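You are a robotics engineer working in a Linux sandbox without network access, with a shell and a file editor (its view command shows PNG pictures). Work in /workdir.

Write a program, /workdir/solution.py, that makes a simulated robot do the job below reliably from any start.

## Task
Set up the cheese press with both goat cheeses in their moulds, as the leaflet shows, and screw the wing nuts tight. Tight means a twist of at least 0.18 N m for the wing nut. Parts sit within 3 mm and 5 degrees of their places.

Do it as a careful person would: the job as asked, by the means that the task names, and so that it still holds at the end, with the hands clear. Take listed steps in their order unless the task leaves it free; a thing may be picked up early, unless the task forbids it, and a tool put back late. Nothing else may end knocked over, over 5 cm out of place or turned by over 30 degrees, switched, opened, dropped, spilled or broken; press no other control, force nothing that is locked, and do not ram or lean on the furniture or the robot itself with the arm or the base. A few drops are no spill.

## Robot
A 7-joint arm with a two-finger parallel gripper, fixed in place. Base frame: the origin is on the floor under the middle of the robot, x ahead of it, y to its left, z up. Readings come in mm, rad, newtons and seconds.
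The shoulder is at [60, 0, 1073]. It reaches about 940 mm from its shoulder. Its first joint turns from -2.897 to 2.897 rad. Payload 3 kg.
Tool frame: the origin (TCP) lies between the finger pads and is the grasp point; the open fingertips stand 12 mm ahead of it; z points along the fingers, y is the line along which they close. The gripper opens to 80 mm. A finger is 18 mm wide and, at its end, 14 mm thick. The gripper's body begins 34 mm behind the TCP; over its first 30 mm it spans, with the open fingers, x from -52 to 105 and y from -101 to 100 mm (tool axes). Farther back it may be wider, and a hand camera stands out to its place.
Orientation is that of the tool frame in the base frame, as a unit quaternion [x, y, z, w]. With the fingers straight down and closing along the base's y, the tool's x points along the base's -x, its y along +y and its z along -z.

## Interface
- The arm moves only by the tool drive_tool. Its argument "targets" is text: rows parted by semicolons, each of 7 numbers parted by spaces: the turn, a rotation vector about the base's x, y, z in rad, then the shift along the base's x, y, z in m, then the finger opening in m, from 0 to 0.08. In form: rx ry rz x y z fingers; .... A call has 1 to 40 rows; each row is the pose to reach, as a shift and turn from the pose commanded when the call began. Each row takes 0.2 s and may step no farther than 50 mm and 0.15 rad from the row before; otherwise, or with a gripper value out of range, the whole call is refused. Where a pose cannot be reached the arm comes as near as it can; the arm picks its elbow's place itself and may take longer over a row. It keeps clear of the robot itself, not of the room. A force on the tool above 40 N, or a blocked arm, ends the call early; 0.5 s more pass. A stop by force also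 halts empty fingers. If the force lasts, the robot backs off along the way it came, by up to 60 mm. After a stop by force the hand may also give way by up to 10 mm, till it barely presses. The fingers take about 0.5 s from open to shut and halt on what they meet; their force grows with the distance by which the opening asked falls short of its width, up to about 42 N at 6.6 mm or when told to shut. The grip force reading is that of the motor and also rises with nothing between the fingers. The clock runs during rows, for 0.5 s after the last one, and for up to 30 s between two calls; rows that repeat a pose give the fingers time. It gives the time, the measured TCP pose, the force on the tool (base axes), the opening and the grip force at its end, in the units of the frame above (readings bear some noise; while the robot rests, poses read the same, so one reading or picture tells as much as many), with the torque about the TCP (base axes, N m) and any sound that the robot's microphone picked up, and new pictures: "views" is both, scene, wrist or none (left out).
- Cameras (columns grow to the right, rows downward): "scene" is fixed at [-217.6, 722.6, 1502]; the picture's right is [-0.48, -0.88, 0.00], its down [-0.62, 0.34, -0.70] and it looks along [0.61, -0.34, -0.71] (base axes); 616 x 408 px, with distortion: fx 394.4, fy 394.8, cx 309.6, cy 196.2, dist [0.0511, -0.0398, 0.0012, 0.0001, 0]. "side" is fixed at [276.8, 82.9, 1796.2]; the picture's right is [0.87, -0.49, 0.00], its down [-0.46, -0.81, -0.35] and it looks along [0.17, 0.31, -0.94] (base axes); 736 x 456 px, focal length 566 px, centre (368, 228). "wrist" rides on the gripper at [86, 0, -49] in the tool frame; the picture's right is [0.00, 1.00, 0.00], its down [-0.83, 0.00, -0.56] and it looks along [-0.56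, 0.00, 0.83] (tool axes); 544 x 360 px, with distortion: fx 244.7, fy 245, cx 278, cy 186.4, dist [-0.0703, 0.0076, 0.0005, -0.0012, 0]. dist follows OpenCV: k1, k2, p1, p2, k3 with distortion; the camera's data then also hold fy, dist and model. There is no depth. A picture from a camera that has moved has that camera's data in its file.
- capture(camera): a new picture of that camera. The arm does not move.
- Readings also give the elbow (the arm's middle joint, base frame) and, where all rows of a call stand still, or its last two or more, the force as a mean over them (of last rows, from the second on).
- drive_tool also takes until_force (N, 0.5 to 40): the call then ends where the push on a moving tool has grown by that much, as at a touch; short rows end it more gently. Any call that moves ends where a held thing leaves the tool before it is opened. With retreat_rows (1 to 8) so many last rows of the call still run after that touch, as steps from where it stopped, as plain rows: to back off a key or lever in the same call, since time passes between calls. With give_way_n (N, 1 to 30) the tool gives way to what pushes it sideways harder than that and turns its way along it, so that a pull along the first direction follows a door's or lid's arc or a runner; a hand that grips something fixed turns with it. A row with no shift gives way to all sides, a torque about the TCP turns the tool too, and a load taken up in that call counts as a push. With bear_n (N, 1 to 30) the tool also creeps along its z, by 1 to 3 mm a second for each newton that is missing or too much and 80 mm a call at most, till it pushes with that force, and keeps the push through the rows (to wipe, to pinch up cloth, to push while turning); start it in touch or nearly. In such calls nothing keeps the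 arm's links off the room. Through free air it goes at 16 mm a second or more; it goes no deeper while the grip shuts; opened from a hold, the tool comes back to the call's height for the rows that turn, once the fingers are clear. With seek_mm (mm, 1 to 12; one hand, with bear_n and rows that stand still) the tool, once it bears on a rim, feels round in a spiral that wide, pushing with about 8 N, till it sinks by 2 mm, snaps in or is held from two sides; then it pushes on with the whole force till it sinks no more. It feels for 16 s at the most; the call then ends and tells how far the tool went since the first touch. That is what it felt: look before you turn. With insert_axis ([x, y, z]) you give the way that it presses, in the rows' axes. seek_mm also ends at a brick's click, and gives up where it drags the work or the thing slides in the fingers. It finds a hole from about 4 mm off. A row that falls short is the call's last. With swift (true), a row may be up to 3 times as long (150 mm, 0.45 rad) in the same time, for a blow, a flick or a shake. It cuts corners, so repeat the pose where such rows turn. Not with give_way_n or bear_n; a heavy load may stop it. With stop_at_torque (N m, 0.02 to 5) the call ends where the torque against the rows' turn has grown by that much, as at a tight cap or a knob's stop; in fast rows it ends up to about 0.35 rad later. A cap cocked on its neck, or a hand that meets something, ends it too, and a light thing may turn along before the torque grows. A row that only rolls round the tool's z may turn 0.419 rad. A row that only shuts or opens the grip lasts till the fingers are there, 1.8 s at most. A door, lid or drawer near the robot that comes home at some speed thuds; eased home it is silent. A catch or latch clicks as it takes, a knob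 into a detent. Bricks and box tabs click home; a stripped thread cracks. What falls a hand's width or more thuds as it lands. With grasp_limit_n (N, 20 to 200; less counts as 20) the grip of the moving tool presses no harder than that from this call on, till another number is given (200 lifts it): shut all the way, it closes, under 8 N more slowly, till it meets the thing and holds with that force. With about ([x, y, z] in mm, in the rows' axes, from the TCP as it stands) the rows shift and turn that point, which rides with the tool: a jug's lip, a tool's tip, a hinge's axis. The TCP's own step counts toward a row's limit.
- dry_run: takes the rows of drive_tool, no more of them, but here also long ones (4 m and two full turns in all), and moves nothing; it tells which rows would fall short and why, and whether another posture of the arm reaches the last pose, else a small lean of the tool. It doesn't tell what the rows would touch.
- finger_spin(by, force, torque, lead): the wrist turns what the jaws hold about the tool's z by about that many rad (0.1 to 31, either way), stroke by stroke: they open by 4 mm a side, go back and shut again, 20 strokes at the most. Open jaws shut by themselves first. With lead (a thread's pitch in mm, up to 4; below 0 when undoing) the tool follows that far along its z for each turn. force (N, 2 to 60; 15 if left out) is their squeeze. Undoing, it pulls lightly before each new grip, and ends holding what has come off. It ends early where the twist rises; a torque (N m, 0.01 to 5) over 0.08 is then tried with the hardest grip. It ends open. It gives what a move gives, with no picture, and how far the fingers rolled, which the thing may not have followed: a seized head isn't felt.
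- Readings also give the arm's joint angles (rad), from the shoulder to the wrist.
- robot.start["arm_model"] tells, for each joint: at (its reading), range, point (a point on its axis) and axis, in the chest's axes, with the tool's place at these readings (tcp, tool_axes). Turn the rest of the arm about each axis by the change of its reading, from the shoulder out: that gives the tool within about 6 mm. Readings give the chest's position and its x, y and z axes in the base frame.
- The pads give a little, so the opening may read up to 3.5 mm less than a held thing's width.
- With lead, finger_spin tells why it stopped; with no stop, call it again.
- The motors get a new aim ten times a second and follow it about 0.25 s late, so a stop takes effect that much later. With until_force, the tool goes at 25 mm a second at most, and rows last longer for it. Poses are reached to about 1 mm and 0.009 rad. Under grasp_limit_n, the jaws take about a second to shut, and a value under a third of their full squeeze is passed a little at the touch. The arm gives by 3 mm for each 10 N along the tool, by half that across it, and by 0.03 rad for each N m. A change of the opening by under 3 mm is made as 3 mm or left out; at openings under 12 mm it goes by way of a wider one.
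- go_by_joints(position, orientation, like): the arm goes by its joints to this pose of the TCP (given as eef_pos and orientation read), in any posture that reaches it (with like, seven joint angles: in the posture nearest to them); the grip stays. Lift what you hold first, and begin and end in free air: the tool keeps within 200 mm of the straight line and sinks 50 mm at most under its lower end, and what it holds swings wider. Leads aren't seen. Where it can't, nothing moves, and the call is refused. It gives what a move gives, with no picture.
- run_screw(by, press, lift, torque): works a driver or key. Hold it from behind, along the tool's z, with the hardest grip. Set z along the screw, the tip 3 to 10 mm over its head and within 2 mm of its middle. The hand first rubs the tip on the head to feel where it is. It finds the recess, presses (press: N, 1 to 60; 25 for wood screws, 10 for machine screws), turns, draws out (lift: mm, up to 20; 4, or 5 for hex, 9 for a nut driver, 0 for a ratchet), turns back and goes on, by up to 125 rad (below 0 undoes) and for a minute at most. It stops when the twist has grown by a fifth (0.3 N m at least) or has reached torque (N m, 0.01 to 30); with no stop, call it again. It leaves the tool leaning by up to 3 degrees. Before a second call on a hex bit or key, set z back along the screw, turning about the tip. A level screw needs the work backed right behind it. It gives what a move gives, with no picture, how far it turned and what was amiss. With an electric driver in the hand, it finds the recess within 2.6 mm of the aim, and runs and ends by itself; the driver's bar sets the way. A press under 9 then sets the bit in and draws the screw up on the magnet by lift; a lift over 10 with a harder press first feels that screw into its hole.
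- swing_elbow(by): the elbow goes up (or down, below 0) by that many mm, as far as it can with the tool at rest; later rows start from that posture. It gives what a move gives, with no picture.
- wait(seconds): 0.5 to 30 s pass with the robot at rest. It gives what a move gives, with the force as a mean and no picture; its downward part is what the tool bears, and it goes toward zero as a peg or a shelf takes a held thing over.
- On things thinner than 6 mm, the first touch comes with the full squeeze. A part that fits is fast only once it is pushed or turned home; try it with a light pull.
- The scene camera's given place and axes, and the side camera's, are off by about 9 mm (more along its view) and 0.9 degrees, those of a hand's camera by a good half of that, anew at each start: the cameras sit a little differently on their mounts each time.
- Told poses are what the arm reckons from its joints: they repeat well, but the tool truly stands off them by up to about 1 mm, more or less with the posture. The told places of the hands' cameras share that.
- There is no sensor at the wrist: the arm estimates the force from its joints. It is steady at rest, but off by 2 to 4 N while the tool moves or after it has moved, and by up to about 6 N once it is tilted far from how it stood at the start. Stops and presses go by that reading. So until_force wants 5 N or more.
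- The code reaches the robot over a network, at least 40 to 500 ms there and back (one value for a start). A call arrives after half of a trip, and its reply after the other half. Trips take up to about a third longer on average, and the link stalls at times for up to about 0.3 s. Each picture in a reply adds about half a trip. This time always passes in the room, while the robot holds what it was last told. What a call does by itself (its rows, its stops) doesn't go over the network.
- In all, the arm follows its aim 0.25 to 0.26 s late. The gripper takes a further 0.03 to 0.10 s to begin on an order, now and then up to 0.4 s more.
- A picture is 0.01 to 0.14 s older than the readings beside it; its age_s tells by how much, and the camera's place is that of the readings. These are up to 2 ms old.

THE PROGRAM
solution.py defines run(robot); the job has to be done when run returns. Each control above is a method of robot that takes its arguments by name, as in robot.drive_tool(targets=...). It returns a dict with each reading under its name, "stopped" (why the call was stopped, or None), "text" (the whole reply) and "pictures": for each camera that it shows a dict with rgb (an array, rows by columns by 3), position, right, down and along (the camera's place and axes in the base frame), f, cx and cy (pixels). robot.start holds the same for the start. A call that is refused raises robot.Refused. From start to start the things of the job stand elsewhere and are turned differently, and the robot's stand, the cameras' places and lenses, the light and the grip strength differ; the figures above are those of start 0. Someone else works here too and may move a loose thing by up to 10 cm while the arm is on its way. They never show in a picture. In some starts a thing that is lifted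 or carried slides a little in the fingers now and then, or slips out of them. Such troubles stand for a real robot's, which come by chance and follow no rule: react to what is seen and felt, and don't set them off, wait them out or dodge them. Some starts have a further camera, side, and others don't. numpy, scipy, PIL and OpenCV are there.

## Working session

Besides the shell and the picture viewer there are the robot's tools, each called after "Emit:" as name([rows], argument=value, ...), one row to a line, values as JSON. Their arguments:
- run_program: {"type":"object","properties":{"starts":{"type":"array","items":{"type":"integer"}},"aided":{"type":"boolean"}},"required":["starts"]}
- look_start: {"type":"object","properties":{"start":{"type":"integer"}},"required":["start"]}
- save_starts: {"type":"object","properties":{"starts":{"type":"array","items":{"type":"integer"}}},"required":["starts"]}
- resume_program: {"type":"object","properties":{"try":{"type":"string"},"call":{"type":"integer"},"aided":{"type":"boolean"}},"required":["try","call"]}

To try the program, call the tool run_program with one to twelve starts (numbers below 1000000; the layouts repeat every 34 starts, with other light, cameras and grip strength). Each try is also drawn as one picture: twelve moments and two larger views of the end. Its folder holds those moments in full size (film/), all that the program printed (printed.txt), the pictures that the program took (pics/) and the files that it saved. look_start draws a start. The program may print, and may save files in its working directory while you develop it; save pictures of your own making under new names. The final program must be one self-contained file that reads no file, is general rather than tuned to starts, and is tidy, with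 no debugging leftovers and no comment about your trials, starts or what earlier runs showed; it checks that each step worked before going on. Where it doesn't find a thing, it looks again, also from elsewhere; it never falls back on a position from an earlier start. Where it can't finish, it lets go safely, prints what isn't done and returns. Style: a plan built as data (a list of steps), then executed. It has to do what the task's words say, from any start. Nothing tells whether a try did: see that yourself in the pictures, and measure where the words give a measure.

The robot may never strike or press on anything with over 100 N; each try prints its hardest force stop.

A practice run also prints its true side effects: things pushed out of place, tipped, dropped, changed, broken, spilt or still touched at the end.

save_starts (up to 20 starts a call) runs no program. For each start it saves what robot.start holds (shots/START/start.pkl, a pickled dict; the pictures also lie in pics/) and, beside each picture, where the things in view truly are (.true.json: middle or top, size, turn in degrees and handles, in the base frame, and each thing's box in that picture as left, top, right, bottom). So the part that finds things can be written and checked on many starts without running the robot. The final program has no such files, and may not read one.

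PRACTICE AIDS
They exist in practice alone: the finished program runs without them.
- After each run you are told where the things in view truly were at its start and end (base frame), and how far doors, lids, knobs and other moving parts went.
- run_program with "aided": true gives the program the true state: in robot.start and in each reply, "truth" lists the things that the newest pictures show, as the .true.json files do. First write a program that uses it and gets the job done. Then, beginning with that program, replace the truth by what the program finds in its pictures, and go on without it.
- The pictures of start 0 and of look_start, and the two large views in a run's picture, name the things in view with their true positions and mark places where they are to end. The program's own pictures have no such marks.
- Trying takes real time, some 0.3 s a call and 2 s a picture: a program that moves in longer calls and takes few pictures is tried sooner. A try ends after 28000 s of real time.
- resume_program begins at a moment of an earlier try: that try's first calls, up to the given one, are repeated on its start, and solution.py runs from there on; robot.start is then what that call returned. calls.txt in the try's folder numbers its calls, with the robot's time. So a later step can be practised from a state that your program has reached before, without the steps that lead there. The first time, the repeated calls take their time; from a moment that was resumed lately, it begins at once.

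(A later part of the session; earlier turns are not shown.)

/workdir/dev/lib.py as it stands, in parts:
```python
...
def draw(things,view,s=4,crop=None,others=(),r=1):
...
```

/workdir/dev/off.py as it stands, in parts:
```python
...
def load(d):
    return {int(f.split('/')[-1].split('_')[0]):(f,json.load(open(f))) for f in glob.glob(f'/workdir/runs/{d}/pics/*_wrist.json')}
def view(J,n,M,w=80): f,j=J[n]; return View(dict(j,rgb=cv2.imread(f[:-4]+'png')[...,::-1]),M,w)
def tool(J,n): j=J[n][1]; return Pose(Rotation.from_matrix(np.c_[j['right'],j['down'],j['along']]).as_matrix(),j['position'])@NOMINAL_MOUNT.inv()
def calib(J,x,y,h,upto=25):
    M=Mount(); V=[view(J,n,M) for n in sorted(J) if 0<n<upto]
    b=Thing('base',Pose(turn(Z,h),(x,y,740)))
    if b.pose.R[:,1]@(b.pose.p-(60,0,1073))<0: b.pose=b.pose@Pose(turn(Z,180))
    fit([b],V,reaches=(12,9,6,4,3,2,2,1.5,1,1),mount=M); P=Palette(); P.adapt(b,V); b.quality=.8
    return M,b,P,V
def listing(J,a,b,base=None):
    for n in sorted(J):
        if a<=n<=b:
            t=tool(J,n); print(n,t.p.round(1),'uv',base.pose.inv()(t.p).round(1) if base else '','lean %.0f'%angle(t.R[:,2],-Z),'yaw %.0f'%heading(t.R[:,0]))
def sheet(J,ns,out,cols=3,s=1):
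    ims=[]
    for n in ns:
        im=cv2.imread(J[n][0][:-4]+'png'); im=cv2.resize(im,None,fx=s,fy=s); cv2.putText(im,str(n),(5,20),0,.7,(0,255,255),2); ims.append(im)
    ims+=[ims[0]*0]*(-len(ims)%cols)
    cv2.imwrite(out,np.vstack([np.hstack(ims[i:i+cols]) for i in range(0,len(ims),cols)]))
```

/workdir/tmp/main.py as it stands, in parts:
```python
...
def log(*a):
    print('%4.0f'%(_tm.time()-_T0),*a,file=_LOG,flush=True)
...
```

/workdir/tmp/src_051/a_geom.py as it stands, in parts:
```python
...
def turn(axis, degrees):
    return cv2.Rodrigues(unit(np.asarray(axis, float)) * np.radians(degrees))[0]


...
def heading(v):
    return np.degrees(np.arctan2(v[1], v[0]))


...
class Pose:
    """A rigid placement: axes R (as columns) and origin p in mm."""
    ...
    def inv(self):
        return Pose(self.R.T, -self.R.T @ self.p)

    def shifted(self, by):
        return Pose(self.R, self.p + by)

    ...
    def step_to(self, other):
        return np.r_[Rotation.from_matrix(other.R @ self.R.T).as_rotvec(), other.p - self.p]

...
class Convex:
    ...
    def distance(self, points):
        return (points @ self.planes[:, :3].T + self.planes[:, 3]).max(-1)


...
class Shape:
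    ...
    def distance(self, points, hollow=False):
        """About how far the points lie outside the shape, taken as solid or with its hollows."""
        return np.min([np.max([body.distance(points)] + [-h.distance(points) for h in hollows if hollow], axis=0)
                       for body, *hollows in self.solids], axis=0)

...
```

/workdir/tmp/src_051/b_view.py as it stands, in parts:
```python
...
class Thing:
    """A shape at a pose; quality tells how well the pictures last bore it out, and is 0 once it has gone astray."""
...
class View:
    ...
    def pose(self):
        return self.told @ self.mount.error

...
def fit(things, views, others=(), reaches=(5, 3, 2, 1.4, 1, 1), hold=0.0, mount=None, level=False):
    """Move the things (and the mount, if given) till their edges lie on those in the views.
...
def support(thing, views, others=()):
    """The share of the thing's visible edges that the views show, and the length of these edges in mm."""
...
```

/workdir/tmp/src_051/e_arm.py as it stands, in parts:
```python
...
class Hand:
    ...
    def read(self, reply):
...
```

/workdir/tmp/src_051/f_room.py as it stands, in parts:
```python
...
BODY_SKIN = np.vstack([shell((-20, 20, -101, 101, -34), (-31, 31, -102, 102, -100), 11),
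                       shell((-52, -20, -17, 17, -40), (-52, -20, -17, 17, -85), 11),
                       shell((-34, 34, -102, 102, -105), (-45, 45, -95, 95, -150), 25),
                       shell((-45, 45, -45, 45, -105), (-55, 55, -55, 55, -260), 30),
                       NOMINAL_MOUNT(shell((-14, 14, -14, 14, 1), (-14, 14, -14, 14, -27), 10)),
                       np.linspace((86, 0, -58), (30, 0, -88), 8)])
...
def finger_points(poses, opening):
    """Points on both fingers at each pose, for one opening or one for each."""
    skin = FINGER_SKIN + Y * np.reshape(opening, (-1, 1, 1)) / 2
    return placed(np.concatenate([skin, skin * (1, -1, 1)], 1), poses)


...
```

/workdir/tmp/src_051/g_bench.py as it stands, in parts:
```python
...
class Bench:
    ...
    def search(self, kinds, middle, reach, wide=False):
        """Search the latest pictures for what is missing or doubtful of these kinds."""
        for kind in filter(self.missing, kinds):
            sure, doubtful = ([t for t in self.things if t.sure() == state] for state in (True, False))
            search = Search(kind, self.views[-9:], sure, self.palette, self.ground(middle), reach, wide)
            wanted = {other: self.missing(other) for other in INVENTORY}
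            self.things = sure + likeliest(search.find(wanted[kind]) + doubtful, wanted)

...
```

View /workdir/tmp/s191.png

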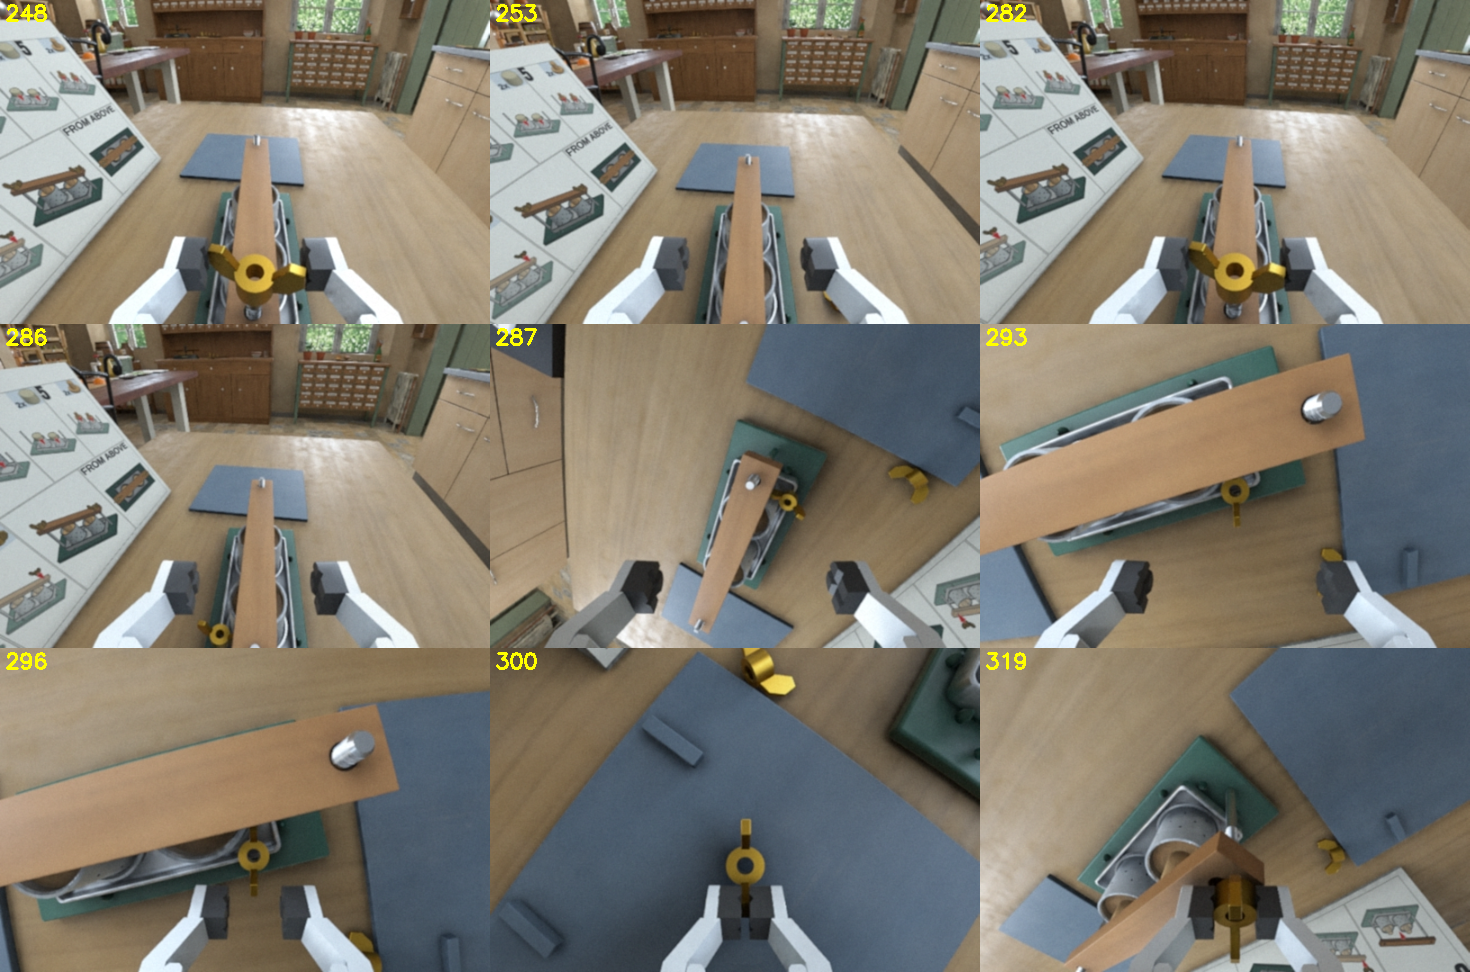

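```bash
cd /workdir && cat > tmp/o2.py <<'E'
import sys; sys.path.insert(0,'/workdir/dev')
from off import *
J=load('051_start191'); M,b,P,V=calib(J,538,-179,-85)
bar=Thing('bar',Pose(b.pose.R,b.pose((0,0,97))))
ims=[]
for n in (197,200,248,282):
    v=view(J,n,M,45); T=v.tool(); best=None
    for dx in (-3,0,3):
      for dz in (-3,0,3):
       for roll in (-15,0,15):
        t=Thing('nut',Pose(turn(Z,heading(T.R[:,1])),b.pose((-102+dx,0,132+dz))))
        t.pose=Pose(turn(T.R[:,2],roll)@t.pose.R,t.pose.p)
        fit([t],[v],(),(4,3,2,1.4,1,1)); q=support(t,[v])[0]
        if best is None or q>best[0]: best=q,t
    q,t=best
    b2=Thing('base',b.pose); fit([b2],[v],[bar,t],(3,2,1.4,1,1),20)
    print(n,'q%.2f'%q,'nut foot uv',b.pose.inv()(t.pose.p).round(1),'axis',(b.pose.R.T@t.pose.R[:,2]).round(2),'in tool',T.inv()(t.pose.p).round(1),'base refit',b.pose.step_to(b2.pose).round(3),'rod top moves',(b.pose.inv()(b2.pose((-102,0,124)))).round(1))
    im=draw([t,b,bar],v,s=5,others=[t,b,bar]); ims.append(im[1150:1800,1000:1850])
cv2.imwrite('/workdir/tmp/s191.png',np.vstack([np.hstack(ims[:2]),np.hstack(ims[2:])]))
for n in (205,253,286): T=tool(J,n); print(n,b.pose.inv()(T.p-Z*45).round(1),(b.pose.R.T@T.R).round(2).tolist())
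for n in (197,200,248,282): T=tool(J,n); print(n,b.pose.inv()(T.p).round(1),(b.pose.R.T@T.R).round(2).tolist())
T=tool(J,296)
for dz in range(0,70,6):
    t=T.shifted(-Z*dz); d=bar.shape.distance(bar.pose.inv()(t(BODY_SKIN))); f=bar.shape.distance(bar.pose.inv()(finger_points([t],30)[0])); print(dz,d.min().round(1),BODY_SKIN[d.argmin()].round(0),f.min().round(1))
print(b.pose.inv()(tool(J,300).p))
E
python3 tmp/o2.py
```

```text
197 q0.86 nut foot uv [-102.9   -0.2  132.1] axis [0.   0.06 1.  ] in tool [-19.6   0.3   2.7] base refit [ 0.    -0.    -0.002  0.079  0.137 -0.004] rod top moves [-102.1    0.3  124. ]
200 q0.85 nut foot uv [-102.9   -0.3  132.4] axis [0.   0.07 1.  ] in tool [-19.5   0.3   2.7] base refit [ 0.    -0.    -0.002  0.06   0.153 -0.004] rod top moves [-102.1    0.2  124. ]
248 q0.88 nut foot uv [-101.7   -0.5  131.8] axis [-0.02  0.02  1.  ] in tool [-19.9  -0.2   1.5] base refit [ 0.    -0.    -0.002 -0.36   0.144 -0.003] rod top moves [-102.2   -0.1  124. ]
282 q0.88 nut foot uv [-101.6   -0.2  131.1] axis [-0.04  0.02  1.  ] in tool [-20.   -0.4   2.4] base refit [ 0.    -0.    -0.003 -0.475  0.185 -0.004] rod top moves [-102.2   -0.1  124. ]
205 [-105.    -0.5  138.6] [[0.0, -0.24, 0.97], [-0.06, -0.97, -0.24], [1.0, -0.06, -0.02]]
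253 [-103.1   -1.7  139.6] [[-0.01, 0.03, 1.0], [-0.02, -1.0, 0.03], [1.0, -0.02, 0.01]]
286 [-103.2   -0.1  139.6] [[-0.0, 0.06, 1.0], [-0.01, -1.0, 0.06], [1.0, -0.01, 0.0]]
197 [-105.4    0.8  151.7] [[0.0, -0.27, 0.96], [0.0, -0.96, -0.27], [1.0, 0.0, -0.0]]
200 [-105.4    0.8  151.9] [[0.0, -0.27, 0.96], [0.0, -0.96, -0.27], [1.0, 0.0, -0.0]]
248 [-103.6   -0.7  151.6] [[-0.02, 0.03, 1.0], [0.0, -1.0, 0.03], [1.0, 0.0, 0.02]]
282 [-104.7   -0.5  151.1] [[-0.03, 0.04, 1.0], [0.01, -1.0, 0.04], [1.0, 0.01, 0.03]]
0 17.8 [  20. -101.  -34.] 18.4
6 17.8 [  20. -101.  -34.] 20.9
12 17.8 [  20. -101.  -34.] 23.3
18 17.8 [  20. -101.  -34.] 25.8
24 17.8 [  20. -101.  -34.] 28.2
30 17.8 [  20. -101.  -34.] 28.4
36 17.8 [  20. -101.  -34.] 31.2
42 17.8 [  20. -101.  -34.] 34.1
48 15.3 [ 74.  14. -56.] 35.6
54 9.4 [ 74. -14. -56.] 37.0
60 3.5 [ 82.  -5. -51.] 40.0
66 -2.4 [ 89.  14. -45.] 42.8
[-256.2     80.275   41.001]
```

View /workdir/tmp/s191.png

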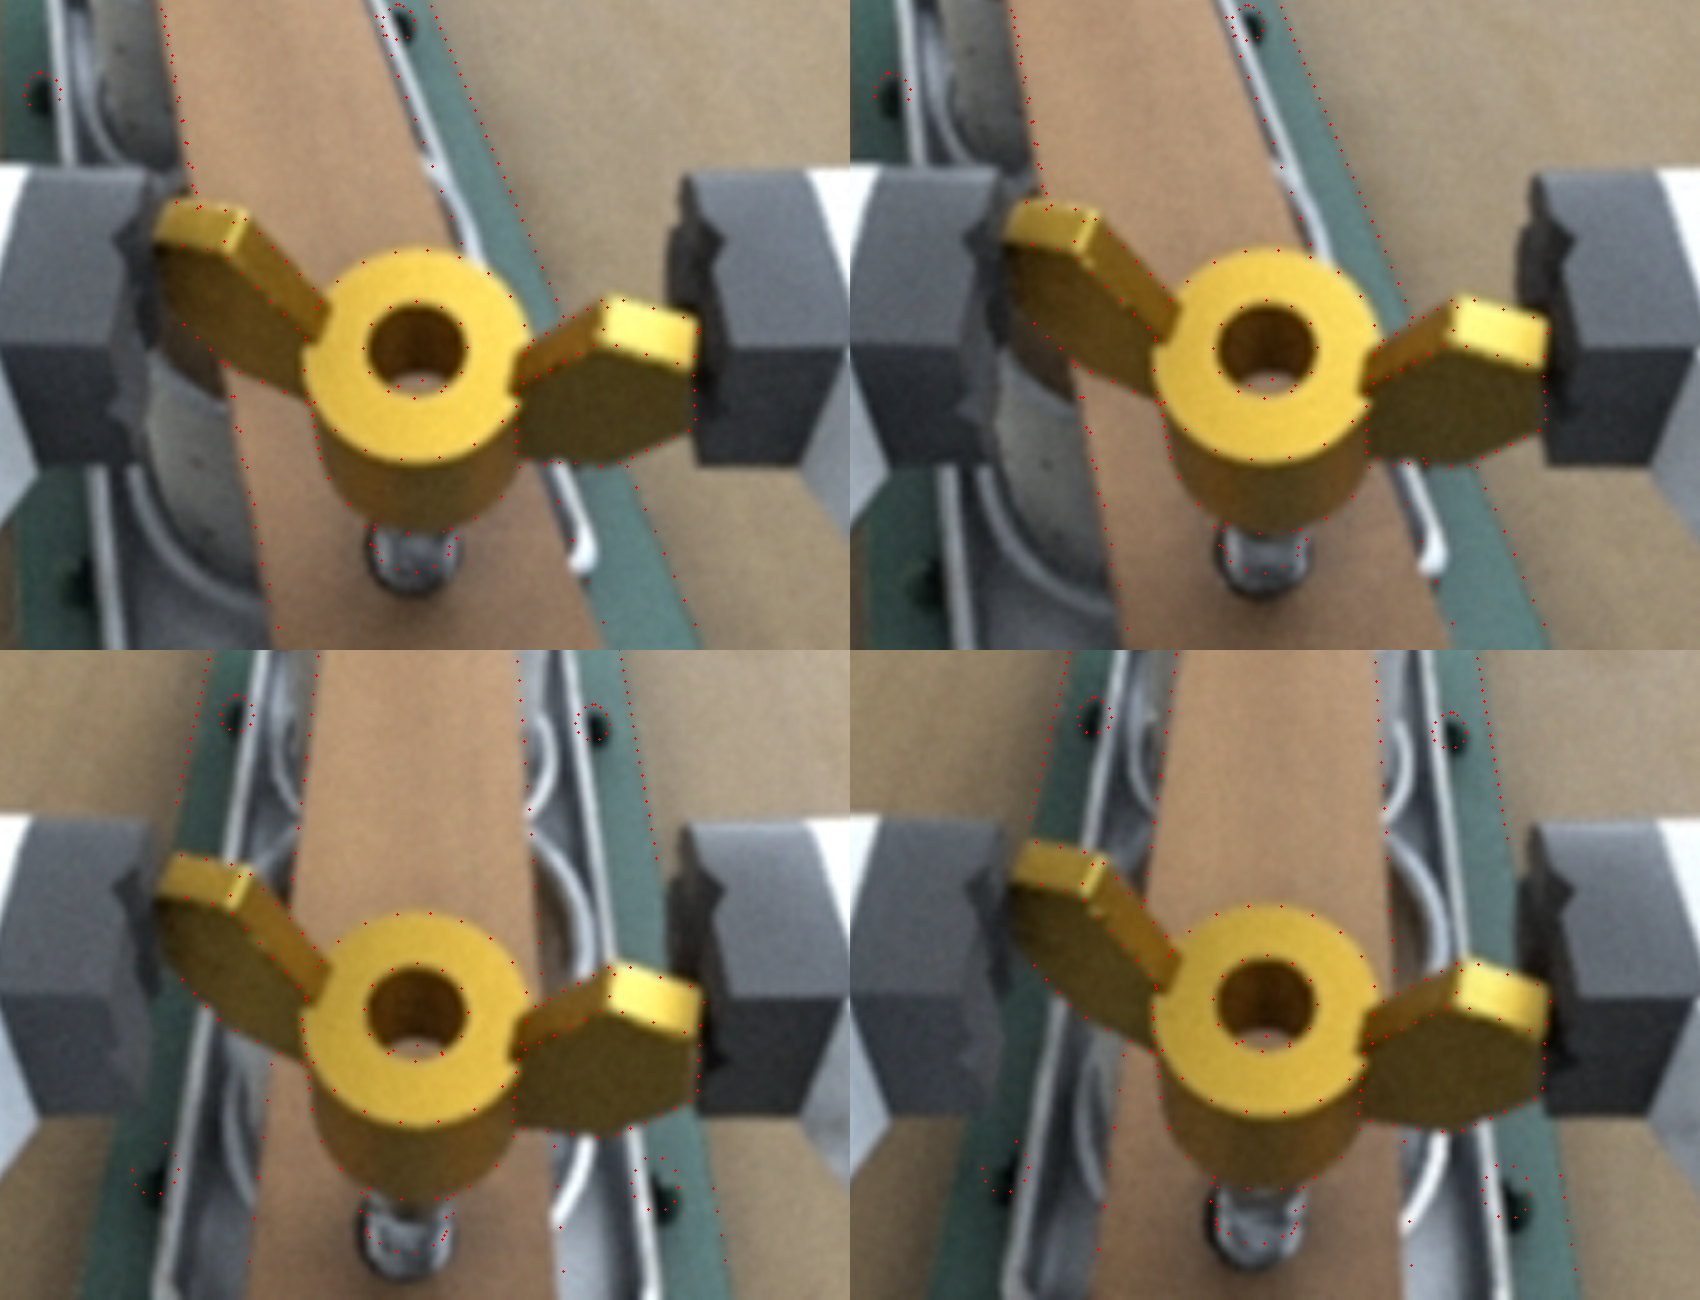

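```bash
cd /workdir && cat > tmp/o3.py <<'E'
import glob,re
rows=[]
for f in sorted(glob.glob('/workdir/runs/0[34]*_start*/log.txt')):
    L=open(f).read().splitlines(); kind=None
    for i,l in enumerate(L):
        m=re.search(r'CHOOSE (\w+) (\w+) w(\d+)',l)
        if m: kind=m.groups()
        if 'LETGO' in l and kind and kind[:2]==('nut','final'):
            nxt=' '.join(L[i+1:i+16]); ok=re.search(r'SEATED nut \S+ (\w+) q\S+ \[(.*?)\] tilt (\S+)',nxt); 
            last=L[i-1]; F=re.search(r'F\[(.*?)\]',last)
            rows.append((int(re.search(r'lean (\d+)',l)[1])>45,f.split('/')[-2],kind[2],re.search(r'gap (\S+)',l)[1],ok.groups() if ok else None,F[1] if F else '', 'SR' if 'stopped' in last else ''))
for level in (True,False):
    R=[r for r in rows if r[0]==level]; bad=[r for r in R if not r[4] or r[4][0]!='True']
    print('level' if level else 'upright',len(R),'bad',len(bad))
    for r in bad: print('  ',*r[1:])
    good=[r for r in R if r not in bad]
    import numpy as np
    print(' gaps',np.percentile([float(r[3]) for r in good],[0,10,50,90,100]),'seen z',np.percentile([float(r[4][1].split()[2]) for r in good],[0,10,50,90,100]),'tilt',np.percentile([float(r[4][2]) for r in good],[0,10,50,90,100]),'stopped',sum(r[6]=='SR' for r in good))
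E
python3 tmp/o3.py; cat > tmp/o1.py <<'E'
import sys; sys.path.insert(0,'/workdir/dev')
from off import *
J=load('051_start199'); M,b,P,V=calib(J,533,-83,-88); print(max(J))
listing(J,215,400,b)
E
python3 tmp/o1.py | awk '{printf "%s | ", $0; if (NR%2==0) print ""}' | sed 's/\[ */[/g; s/  */ /g' | cut -c1-200 | head -70
```

```text
level 101 bad 1
   042_start140 45 0.9 None -5.0 5.1 5.6 SR
 gaps [-1.1 -0.2  0.3  0.8  1.7] seen z [-2.5  -1.81 -0.4   0.1   0.4 ] tilt [0.1  0.3  0.7  1.92 3.7 ] stopped 18
upright 11 bad 0
 gaps [-1.9 -1.3 -0.4  0.1  0.2] seen z [-1.9 -1.7 -1.3 -0.7 -0.4] tilt [0.  0.4 0.7 1.4 1.5] stopped 6
946 | 219 [534.2 -26.4 900.5] uv [-56.6 2.4 160.5] lean 8 yaw 91 | 
220 [682.8 -328.8 815.5] uv [250.1 141.8 75.4] lean 20 yaw 72 | 222 [682.8 -328.6 815.6] uv [249.8 141.7 75.5] lean 20 yaw 72 | 
223 [710. -336.5 819.9] uv [258.6 168.7 79.8] lean 0 yaw 172 | 224 [687.3 -324.3 782.6] uv [245.7 146.4 42.5] lean 0 yaw -172 | 
231 [610.8 -318.3 776.9] uv [237.4 70.1 36.7] lean 0 yaw -149 | 235 [609. -316.4 807.2] uv [235.5 68.4 67.1] lean 2 yaw -151 | 
236 [634.9 -317.2 828.1] uv [237. 94.2 88. ] lean 0 yaw -149 | 237 [632.4 -324.5 829.2] uv [244.3 91.5 89. ] lean 0 yaw 111 | 
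238 [628.3 -328.4 791.6] uv [248.1 87.3 51.5] lean 0 yaw -118 | 245 [531.9 23.2 891.2] uv [-106.3 1.5 151.3] lean 90 yaw 147 | 
250 [558.5 18.8 937.3] uv [-101. 28. 197.3] lean 20 yaw 161 | 251 [505.9 23.1 937.2] uv [-106.9 -24.5 197.2] lean 20 yaw -97 | 
252 [462.6 -49. 1031.5] uv [-36.1 -69.9 291.5] lean 20 yaw -97 | 254 [582.2 -21.5 1045.6] uv [-60. 50.4 305.6] lean 0 yaw -38 | 
255 [531. 42.2 1056.8] uv [-125.2 1.1 316.9] lean 20 yaw 161 | 256 [438.8 10.7 852. ] uv [-96.6 -91.9 112. ] lean 0 yaw 140 | 
257 [439.4 -9.7 852.4] uv [-76.1 -92. 112.4] lean 0 yaw -140 | 258 [687.3 -413.3 816.3] uv [334.7 143.7 76.2] lean 20 yaw -114 | 
259 [702. -426.5 820.1] uv [348.3 158. 79.9] lean 0 yaw -54 | 260 [710.9 -424.5 786. ] uv [346.5 166.9 45.8] lean 15 yaw 175 | 
265 [637.2 -377.4 777.1] uv [297.3 94.7 37. ] lean 15 yaw 146 | 269 [639.6 -375.5 812.4] uv [295.5 97.1 72.2] lean 15 yaw 146 | 
270 [636.6 -382.3 827.5] uv [302.2 93.9 87.4] lean 0 yaw 147 | 273 [636.3 -382.4 828. ] uv [302.2 93.6 87.9] lean 0 yaw 147 | 
274 [656. -391.5 823.4] uv [312. 113.1 83.2] lean 20 yaw -152 | 275 [639.7 -376. 791.7] uv [296. 97.2 51.5] lean 15 yaw 145 | 
280 [637.8 -377.5 778.8] uv [297.4 95.3 38.6] lean 13 yaw 147 | 284 [639.5 -376.1 812.6] uv [296.1 97. 72.5] lean 15 yaw 146 | 
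285 [635.8 -382.8 828.4] uv [302.6 93.1 88.3] lean 0 yaw 147 | 286 [655.5 -389.8 823.7] uv [310.2 112.7 83.6] lean 19 yaw -133 | 
287 [639.1 -378.4 791.6] uv [298.4 96.6 51.5] lean 15 yaw 144 | 291 [637.4 -377.6 778. ] uv [297.5 94.9 37.8] lean 14 yaw 146 | 
295 [638.9 -376.6 813. ] uv [296.5 96.4 72.8] lean 15 yaw 146 | 296 [636.5 -382.4 827.7] uv [302.3 93.8 87.6] lean 0 yaw 146 | 
298 [655.7 -390.5 824.1] uv [310.9 112.8 84. ] lean 20 yaw -152 | 299 [638.5 -378.2 792.3] uv [298.1 96. 52.1] lean 15 yaw 145 | 
303 [637.4 -376.7 777.5] uv [296.6 95. 37.3] lean 14 yaw 147 | 307 [638.6 -376.1 811.8] uv [296.1 96.2 71.6] lean 15 yaw 147 | 
308 [635.3 -382.6 829.4] uv [302.4 92.6 89.3] lean 0 yaw 146 | 309 [656.5 -390.8 822.6] uv [311.2 113.6 82.4] lean 20 yaw -152 | 
310 [638. -378.1 791.8] uv [298. 95.5 51.7] lean 15 yaw 145 | 315 [638.8 -376.4 778.1] uv [296.4 96.4 38. ] lean 14 yaw 147 | 
319 [638.7 -375.7 812.2] uv [295.6 96.2 72.1] lean 14 yaw 146 | 320 [636. -382.6 828.2] uv [302.5 93.3 88. ] lean 0 yaw 147 | 
321 [656.7 -390.5 823.6] uv [311. 113.8 83.5] lean 20 yaw -152 | 322 [637.2 -377.9 792.3] uv [297.8 94.7 52.1] lean 15 yaw 145 | 
326 [638.8 -377.2 778.6] uv [297.2 96.3 38.5] lean 13 yaw 147 | 330 [639.5 -376.3 812.9] uv [296.3 97. 72.8] lean 15 yaw 147 | 
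333 [439.4 -7.8 851.6] uv [-78.1 -91.9 111.6] lean 0 yaw -139 | 335 [439.9 11.2 851.3] uv [-97.1 -90.8 111.4] lean 0 yaw 140 | 
338 [610.1 -370.7 824. ] uv [289.7 67.8 83.9] lean 20 yaw 66 | 339 [657.4 -394.7 822.8] uv [315.2 114.4 82.7] lean 20 yaw 168 | 
340 [638.3 -377.1 790.2] uv [297.1 95.8 50.1] lean 15 yaw 146 | 347 [638.5 -377.8 802.9] uv [297.7 96. 62.8] lean 12 yaw 147 | 
352 [639. -377.3 809.1] uv [297.3 96.5 68.9] lean 16 yaw 149 | 353 [636.6 -382.5 828.4] uv [302.4 93.9 88.3] lean 0 yaw 147 | 
354 [652.2 -397.6 823.5] uv [317.9 109.1 83.3] lean 20 yaw 85 | 355 [630.9 -391.5 792.1] uv [311.2 88. 52. ] lean 0 yaw -99 | 
358 [630.6 -391.8 792.1] uv [311.5 87.7 51.9] lean 0 yaw -99 | 365 [439.1 -8.5 851.8] uv [-77.4 -92.1 111.8] lean 0 yaw -140 | 
366 [438.9 12. 852.4] uv [-97.9 -91.7 112.4] lean 0 yaw 140 | 367 [450.6 1.6 789.1] uv [-87.2 -80.3 49.2] lean 5 yaw -170 | 
375 [531.1 19.7 885.8] uv [-102.7 0.6 145.8] lean 4 yaw -59 | 379 [529.7 19.2 917.5] uv [-102.3 -0.7 177.5] lean 3 yaw -52 | 
380 [611.7 -368. 822.6] uv [287.1 69.4 82.4] lean 20 yaw -55 | 381 [617.7 -367.4 824.6] uv [286.7 75.5 84.5] lean 20 yaw -133 | 
382 [556.6 -411. 924.9] uv [328.5 13.2 184.7] lean 20 yaw -114 | 383 [672.5 -438.3 931.3] uv [359.2 128.1 191.2] lean 0 yaw -54 | 
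384 [595.7 -330.9 932.5] uv [249.7 54.6 192.4] lean 0 yaw 126 | 389 [595.8 -330.8 932.5] uv [249.6 54.7 192.4] lean 0 yaw 126 | 
390 [650. -387.3 827. ] uv [307.6 107.2 86.9] lean 0 yaw 127 | 391 [651.1 -381.6 826.8] uv [301.9 108.5 86.6] lean 0 yaw -133 | 
392 [648.5 -378.1 793.5] uv [298.3 106. 53.4] lean 15 yaw -167 | 396 [637.2 -376.7 776.8] uv [296.6 94.7 36.7] lean 15 yaw 146 | 
400 [637.6 -376.3 812.7] uv [296.2 95.2 72.6] lean 15 yaw 145 | 
```

```bash
cd /workdir && diff tmp/solution_047.py tmp/solution_051.py | grep '^[<>]' | cut -c1-150; cat > tmp/o1.py <<'E'
import sys; sys.path.insert(0,'/workdir/dev')
from off import *
J=load('051_start199')
sheet(J,[245,250,260,265,270,274,275,280,375],'/workdir/tmp/s199.png',s=0.9)
E
python3 tmp/o1.py; ls runs | grep -E "start(160|126|92|58|24|157|123|89|55|21|165|131|97|63|29)$" | tr '\n' ' '
```

```text
<         return [] if on_edge(thing) else list(bar_grips())
>         return list(edge_grips() if on_edge(thing) else bar_grips())
> def edge_grips():
>     """Pinches by the broad faces of a bar that is on edge, to bring it to where it can be tipped over."""
>     for side, askew, depth, x, yaw, pitch in product(SIDES, (0, -12, 12, -24, 24), (16, 10), range(-90, 91, 15),
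>                                                      (0, 180), (0, -15, 15, -30, 30)):
>         tool = Pose(turn(X, 90 * side + askew), Z * BAR_H / 2) @ pinch(x, 0, 15 - depth, yaw, pitch)
>         cost = (pitch / 15) ** 2 + (askew / 10) ** 2 + abs(x) / 15 + 200 / depth ** 2
>         yield Grip(tool, BAR_H, cost, 6 + abs(askew) / 4, True)
> 
> 
<         """Move a part that the fingers can't take to where they have more room, or tip over a bar that is on edge."""
>         """Move a part to where the fingers have more room, or tip over a bar on edge; tell if there was a way."""
<             raise Setback(f"the {thing.kind} lies where the fingers can't take it")
>             return False
>         return True
<         if tilt < (40 if thing.kind == "nut" else 135):
>         if on_edge(thing):
>             yield self.mover.rest(thing, [turn(X, 90), turn(X, -90)])
>         elif tilt < (40 if thing.kind == "nut" else 135):
<         if thing.kind != "nut" and tilt > 135:
<             yield self.mover.rest(thing, [turn(X, 90) @ turn(Z, a) for a in range(0, 360, 30)])
>         if thing.kind != "nut" and tilt > (40 if thing.kind in ROUND_HOLDS else 135):
>             lean = 90 if tilt > 135 else 30
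>             yield self.mover.rest(thing, [turn(X, lean) @ turn(Z, a) for a in range(0, 360, 30)])
>             if on_edge(thing) and self.mover.shove(thing):
>                 continue
<                 self.mover.shove(thing)
<                 continue
>                 if self.mover.shove(thing):
>                     continue
>                 raise Setback(f"the {kind} lies where the fingers can't take it")
004_start24 006_start29 020_start29 022_start29 023_start29 024_start21 026_start24 031_start24 034_start97 040_start123 045_start157 045_start160 047_start165 
```

View /workdir/tmp/s199.png

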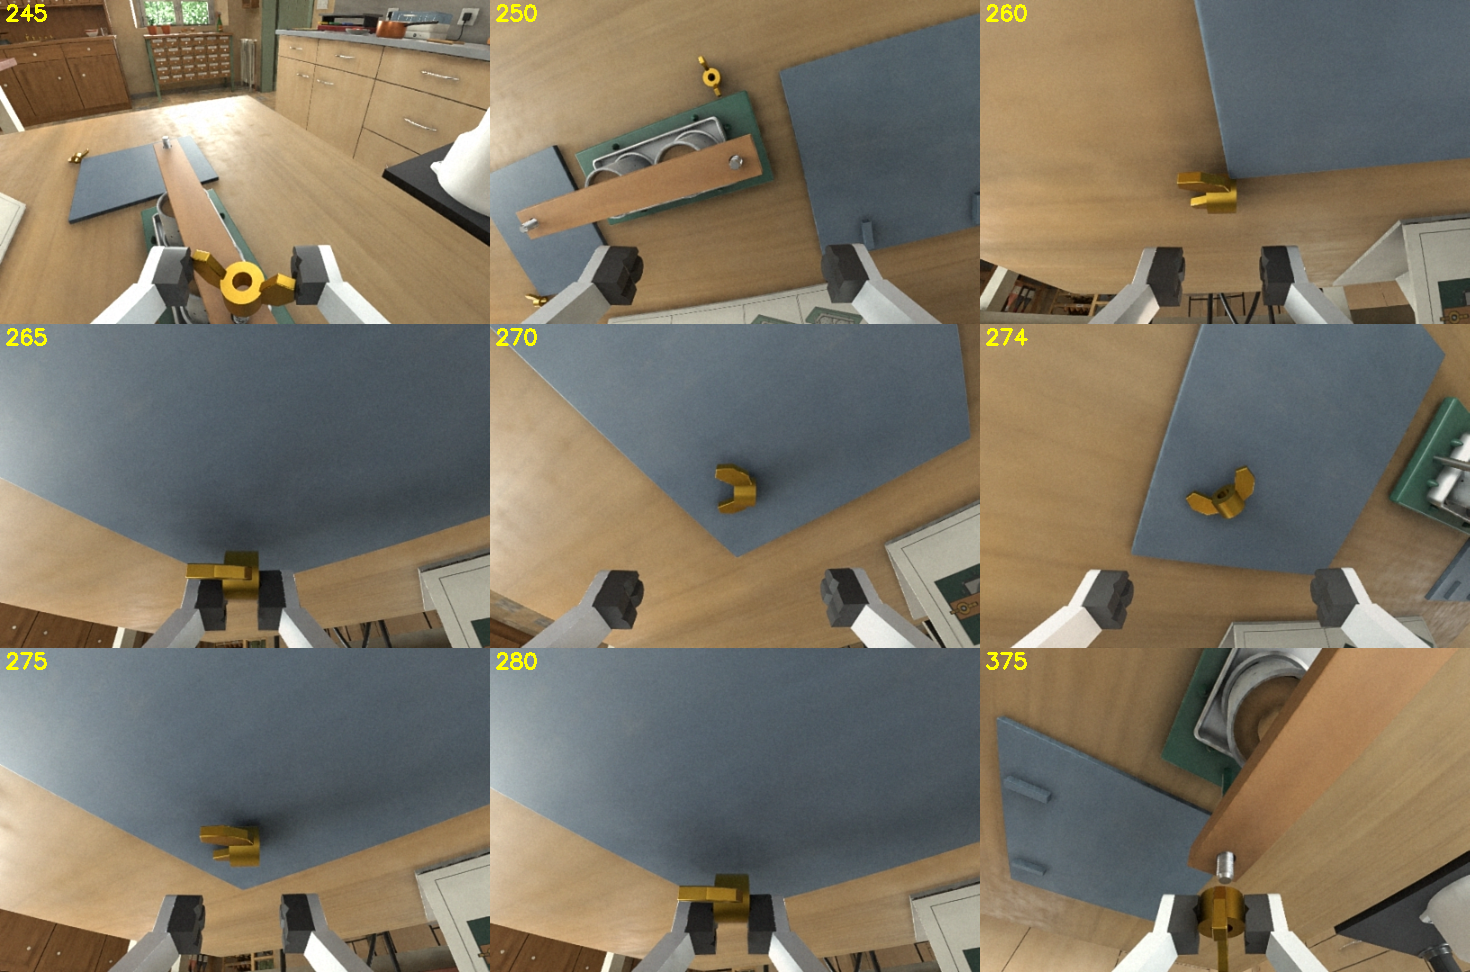

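Emit:
save_starts(starts=[189,191,194,196,197,199])

```text
shots/189: start.pkl, pics/000_scene.true.json, pics/000_wrist.true.json, pics/000_side.true.json
shots/191: start.pkl, pics/000_scene.true.json, pics/000_wrist.true.json, pics/000_side.true.json
shots/194: start.pkl, pics/000_scene.true.json, pics/000_wrist.true.json, pics/000_side.true.json
shots/196: start.pkl, pics/000_scene.true.json, pics/000_wrist.true.json, pics/000_side.true.json
shots/197: start.pkl, pics/000_scene.true.json, pics/000_wrist.true.json, pics/000_side.true.json
shots/199: start.pkl, pics/000_scene.true.json, pics/000_wrist.true.json, pics/000_side.true.json
```

```bash
cd /workdir && cat tmp/m2.py; cat src/d_find.py
```

```text
import sys,resource; sys.path.insert(0,'/workdir/dev')
from mock import *
rs=lambda:resource.getrusage(resource.RUSAGE_SELF).ru_maxrss//1024
def state(run,n):
    P=f'/workdir/runs/{run}/state_{n}.pkl'; st=pickle.load(open(P,'rb'))['start']
    robot=Mock(st); stub(robot); rec,job,_=S.load_state(robot,P); return job
if __name__=='__main__':
    job=state('026_start24',129); b=job.bench
    nut=min(b.of_kind('nut'),key=lambda t:abs(t.pose.p[1]+341))
    c=nut.centre(); nut.pose=nut.pose.nudged(np.r_[np.radians([0.1,16.5,-0.4]),0,0,0]); nut.pose.p+=np.array([612.6,-341,756.8])-nut.centre()
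    print(rs()); t=time.time()
    g,grip=job.mover.choose(nut,S.chain([job.goal('nut',-1)],job.stages(nut)))
    print(rs(),time.time()-t,g.guides,grip.width)


# ---------------------------------------------------------------- finding things

class Palette:
    """The colours of the materials, as mean and spread of the tint, taken relative to the green of the base."""
    TINTS = {
        "table": ((0.71, 0.213, 0.22), (0.07, 0.02, 0.2)),
        "base": ((0.02, 0.0, 0.0), (0.16, 0.07, 0.4)),
        "board": ((0.03, 0.223, 0.0), (0.06, 0.02, 0.25)),
        "leaflet": ((0.29, 0.227, 0.6), (0.06, 0.025, 0.22)),
        "pan": ((0.235, 0.243, 0.2), (0.055, 0.02, 0.35)),
        "mould": ((0.165, 0.235, 0.4), (0.055, 0.02, 0.4)),
        "cheese": ((0.39, 0.206, 0.68), (0.085, 0.022, 0.27)),
        "follower": ((0.78, 0.221, 0.4), (0.1, 0.02, 0.24)),
        "bar": ((0.87, 0.246, 0.05), (0.09, 0.022, 0.24)),
        "nut": ((1.25, 0.04, 0.0), (0.3, 0.09, 0.5)),
    }

    def __init__(self):
        self.green, self.tints = np.array([-0.28, -0.245, 4.67]), dict(self.TINTS)

    def adapt(self, base, views):
        """Take the light's colour from the base, and the table's colour from the strip before it."""
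        def tint(xs, ys, z):
            points = base.pose([(x, y, z) for x in np.linspace(*xs, 15) for y in np.linspace(*ys, 6)])
            return np.median(np.vstack([sample(v.tint, v.project(points[v.unobstructed(points)])) for v in views]), 0)
        self.green = tint((-80, 80), (-40, 40), BASE_H)
        self.tints["table"] = (tint((-250, 250), (-170, -100), 0) - self.green, self.TINTS["table"][1])

    def share(self, kind, tint):
        """How likely the tints are those of that kind of thing rather than of what it lies on."""
        def closeness(name):
            mean, spread = self.tints[name]
            return np.exp(-0.5 * np.square((tint - np.float32(self.green + mean)) / np.float32(spread)).sum(-1))
        material = kind.split()[-1]
        return closeness(material) / (sum(closeness(name) for name in {material, "table", "board"}) + 0.04)

    def match(self, thing, views, others):
        """The mean share of the thing's own colour over what the views show of it."""
        points = thing.pose(thing.shape.core)
        others = [o for o in others if o is not thing]
        tints = [sample(v.tint, v.project(points[v.unobstructed(points, others)])) for v in views]
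        shares = self.share(thing.kind, np.vstack(tints + [np.zeros((0, 3))]))
        return shares.mean() if len(shares) else 0.0


class Search:
    """Looks for one kind of thing within reach (along x and y) of a pose on the table.

    A wide search also looks on top of and among the other things, and for any attitude."""
    CELL = 3.0

    def __init__(self, kind, views, others, palette, middle, reach, wide=False):
        self.kind, self.views, self.others, self.palette, self.middle = kind, views, list(others), palette, middle
        cells = np.mgrid[-reach[0]:reach[0]:self.CELL, -reach[1]:reach[1]:self.CELL, :1]
        self.grid = np.moveaxis(cells, 0, -1)[:, :, 0]
        hiding = [other for other in others
                  if (other.kind in (kind, "leaflet") if wide else "board" not in other.kind or "board" in kind)]
        frees = [1.0 - view.cover(hiding) for view in views]
        self.votes = [np.float32(np.dstack([palette.share(kind, view.tint) * free, free]))
                      for view, free in zip(views, frees)]
        self.guesses = [self.anywhere] if wide else ([self.upright] * bool(KINDS[kind].sections)
                                                     + [self.tumbled] * bool(KINDS[kind].tumbles))

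    def overhead(self, z):
        """What the views agree on at that height: the share of the colour, and the edges' doubled direction."""
        total = np.zeros(self.grid.shape[:2] + (4,), np.float32)
        points = self.middle(self.grid + Z * z)
        for view, vote in zip(self.views, self.votes):
            uv = view.project(points)
            seen, shades = sample(vote, uv) * view.inside(uv)[..., None], sample(view.shades, uv)
            gx, gy = (cv2.Scharr(shades, cv2.CV_32F, *d, scale=1 / 32) for d in ((0, 1), (1, 0)))
            xx, yy, xy = (cv2.transform(a * b, np.ones((1, 3))) for a, b in ((gx, gx), (gy, gy), (gx, gy)))
            gain = seen[..., 1] / (xx + yy + 0.05 ** 2)
            total += np.dstack([seen, (xx - yy) * gain, 2 * xy * gain])
        return [total[..., i] / (total[..., 1] + 0.5) for i in (0, 2, 3)]

    def peaks(self, score, least):
        found = np.argwhere((score == cv2.dilate(score, np.ones((9, 9)))) & (score > max(least, 0.12 * score.max())))
        return sorted(map(tuple, found), key=lambda peak: -score[peak])[:6]

    def upright(self):
        """Groups of poses to start from, around the places where the shape's cross-sections match."""
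        kind = KINDS[self.kind]
        half = int(min(kind.shape.radius * 1.2 + 15, 230) / self.CELL)
        patch = np.moveaxis(np.mgrid[-half:half + 1, -half:half + 1, :1], 0, -1).reshape(-1, 3) * self.CELL
        scores = np.zeros((len(kind.levels), len(kind.yaws)) + self.grid.shape[:2], np.float32)
        for z in kind.sections:
            layers = [self.overhead(level + z) for level in kind.levels]
            section = np.float32(kind.shape.distance(patch + Z * z)).reshape(2 * half + 1, -1)
            for i, yaw in enumerate(kind.yaws):
                distance = cv2.warpAffine(section, cv2.getRotationMatrix2D((half, half), yaw, 1), section.shape,
                                          borderValue=99)
                nx, ny = np.gradient(distance.clip(None, 20), self.CELL)
                inside, ring = distance < self.CELL / 2, (distance > 4) & (distance < 14)
                band = np.exp(-0.5 * (distance / 2.5) ** 2)
                band /= (band * (nx * nx + ny * ny)).sum()
                filling = inside / inside.sum() - 0.5 * ring / ring.sum()
                kernels = filling, band * (nx * nx - ny * ny), band * 2 * nx * ny
                for j, layer in enumerate(layers):
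                    colour, a, b = (cv2.filter2D(image, -1, kernel, borderType=cv2.BORDER_CONSTANT)
                                    for image, kernel in zip(layer, kernels))
                    scores[j, i] += colour.clip(0) * (a + b + 0.03).clip(0)
        for x, y in self.peaks(scores.max((0, 1)), 0.01):
            j, i = np.unravel_index(scores[..., x, y].argmax(), scores.shape[:2])
            poses = [self.middle @ Pose(turn(Z, kind.yaws[i]), self.grid[x, y] + Z * level) for level in kind.levels]
            yield leanings(self.kind, poses.pop(j)) + poses, max(5, kind.shape.radius / 22)

    def tumbled(self):
        """Groups of poses to start from, as the thing may lie on level ground, around the patches of its colour."""
        shape = KINDS[self.kind].shape
        height = BOARD_H / 2 + 0.4 * shape.radius
        patches = cv2.GaussianBlur(self.overhead(height)[0], (0, 0), 0.45 * shape.radius / self.CELL)
        for peak in self.peaks(patches, 0.12):
            yield attitudes(self.kind, self.middle(self.grid[peak] + Z * height), KINDS[self.kind].tumbles), 9

    def anywhere(self):
        """Groups of poses to start from, in all attitudes, around the clouds of the thing's colour in space."""
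        shape, heights = KINDS[self.kind].shape, np.arange(6.0, 140, 6)
        shares = ndimage.gaussian_filter(np.stack([self.overhead(z)[0] for z in heights], -1), (1, 1, 0.5))
        points = self.middle(self.grid[:, :, None] + Z * heights[:, None])
        lit = shares > max(0.2, 0.55 * shares.max())
        for other in self.others:
            lit[lit] = other.shape.distance(other.pose.inv()(points[lit]), True) > 2
        clouds = ndimage.label(lit)[0]
        for label, _ in Counter(clouds[lit]).most_common(4):
            cloud = points[clouds == label]
            centre = np.average(cloud, 0, shares[clouds == label] ** 3)
            if KINDS[self.kind].tumbles:
                yield all_attitudes(self.kind, centre), 9
            else:
                along = np.linalg.svd(cloud - centre, full_matrices=False)[2][0]
                R = turn(Z, heading(along)) @ turn(Y, angle(along, Z) - 90)
                yield leanings(self.kind, Pose(R, centre - R @ shape.centre)), 12

    def find(self, count):
        """Up to so many things that the views bear out."""
        shape, found = KINDS[self.kind].shape, []
        for poses, reach in chain(*(guess() for guess in self.guesses)):
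            if all(np.linalg.norm(t.centre() - poses[0](shape.centre)) > 0.7 * shape.radius for t in found if t.sure()):
                thing = best_fit(self.kind, poses, self.views, self.others, self.palette, reach)
                if thing.quality > 0.3 and not thing.clashes(self.others):
                    found = likeliest(found + [thing], {self.kind: count})
            if len(found) == count and found[-1].sure():
                break
        return found


def likeliest(things, counts):
    """The best borne out of the things: none in another's room, and no more of a kind than counts allows."""
    kept = []
    for thing in sorted(things, key=lambda t: -t.quality):
        if sum(t.kind == thing.kind for t in kept) < counts[thing.kind] and not thing.clashes(kept):
            kept.append(thing)
    return kept


def leanings(kind, pose):
    """The pose, and others near it: slid along its length, leaning as on a board's edge, or rolled over."""
    length, width, height = KINDS[kind].shape.corners.max(0)
    top, middle = Pose(p=Z * height), Pose(p=Z * height / 2)
    slides = [Pose(p=X * k * length / 14) for k in (-3, -2, -1, 1, 2, 3) if length > 90]
    leans = [top @ Pose(turn(X, 220 * i / width) @ turn(Y, 260 * j / length)) @ top.inv()
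             for i in range(-2, 3) for j in range(-2, 3) if 0 < i * i + j * j < 8 and not KINDS[kind].flat]
    rolled = [pose.shifted(Z * rise) @ middle @ Pose(turn(X, roll)) @ middle.inv()
              for roll in range(45, 136, 15) for rise in (-8, 4, 12) if kind == "bar"]
    return [pose] + [pose @ change for change in slides + leans] + rolled


def attitudes(kind, centre, tilts, rolls=(0,)):
    """Poses of a thing with its middle there, at these tilts and rolls and all headings."""
    turns = [turn(Z, yaw) @ turn(X, tilt) @ turn(Z, roll) for tilt in tilts
             for yaw, roll in (product(range(0, 360, 30), rolls) if tilt % 180 else product(range(0, 180, 30), [0]))]
    return [Pose(R, centre - R @ KINDS[kind].shape.centre) for R in turns]


def all_attitudes(kind, centre):
    return attitudes(kind, centre, range(0, 181, 30), range(0, 180, 45 if kind == "nut" else 180))


def best_views(thing, views, count=5):
    """The views that show most of the thing, from nearest."""
    points = thing.pose(thing.shape.core)
    worth = [v.unobstructed(points).mean() / np.linalg.norm(v.pose().p - thing.centre()) for v in views]
    return [views[i] for i in np.argsort(worth)[::-1][:count] if worth[i] > 0.25 * max(worth)]


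def best_fit(kind, poses, views, others, palette, reach=5):
    """The thing, fitted from each of the poses, at the one whose edges and colour the views bear out best."""
    trials = [Thing(kind, pose) for pose in poses]
    views = best_views(trials[0], views)
    for reaches, keep in (((reach, 0.75 * reach, 3.5), 6), ((3.5, 3, 2, 1.4, 1, 1), 1)):
        for thing in trials:
            fit([thing], views, others, reaches)
            thing.quality = support(thing, views, others)[0] * min(1, palette.match(thing, views, others) / 0.5) ** 0.5
        trials = sorted(trials, key=lambda thing: -thing.quality)[:keep]
    best = trials[0]
    if kind in REVERSIBLE and best.pose.tilt() > 90:
        best.pose = best.reversed()
    return best
```

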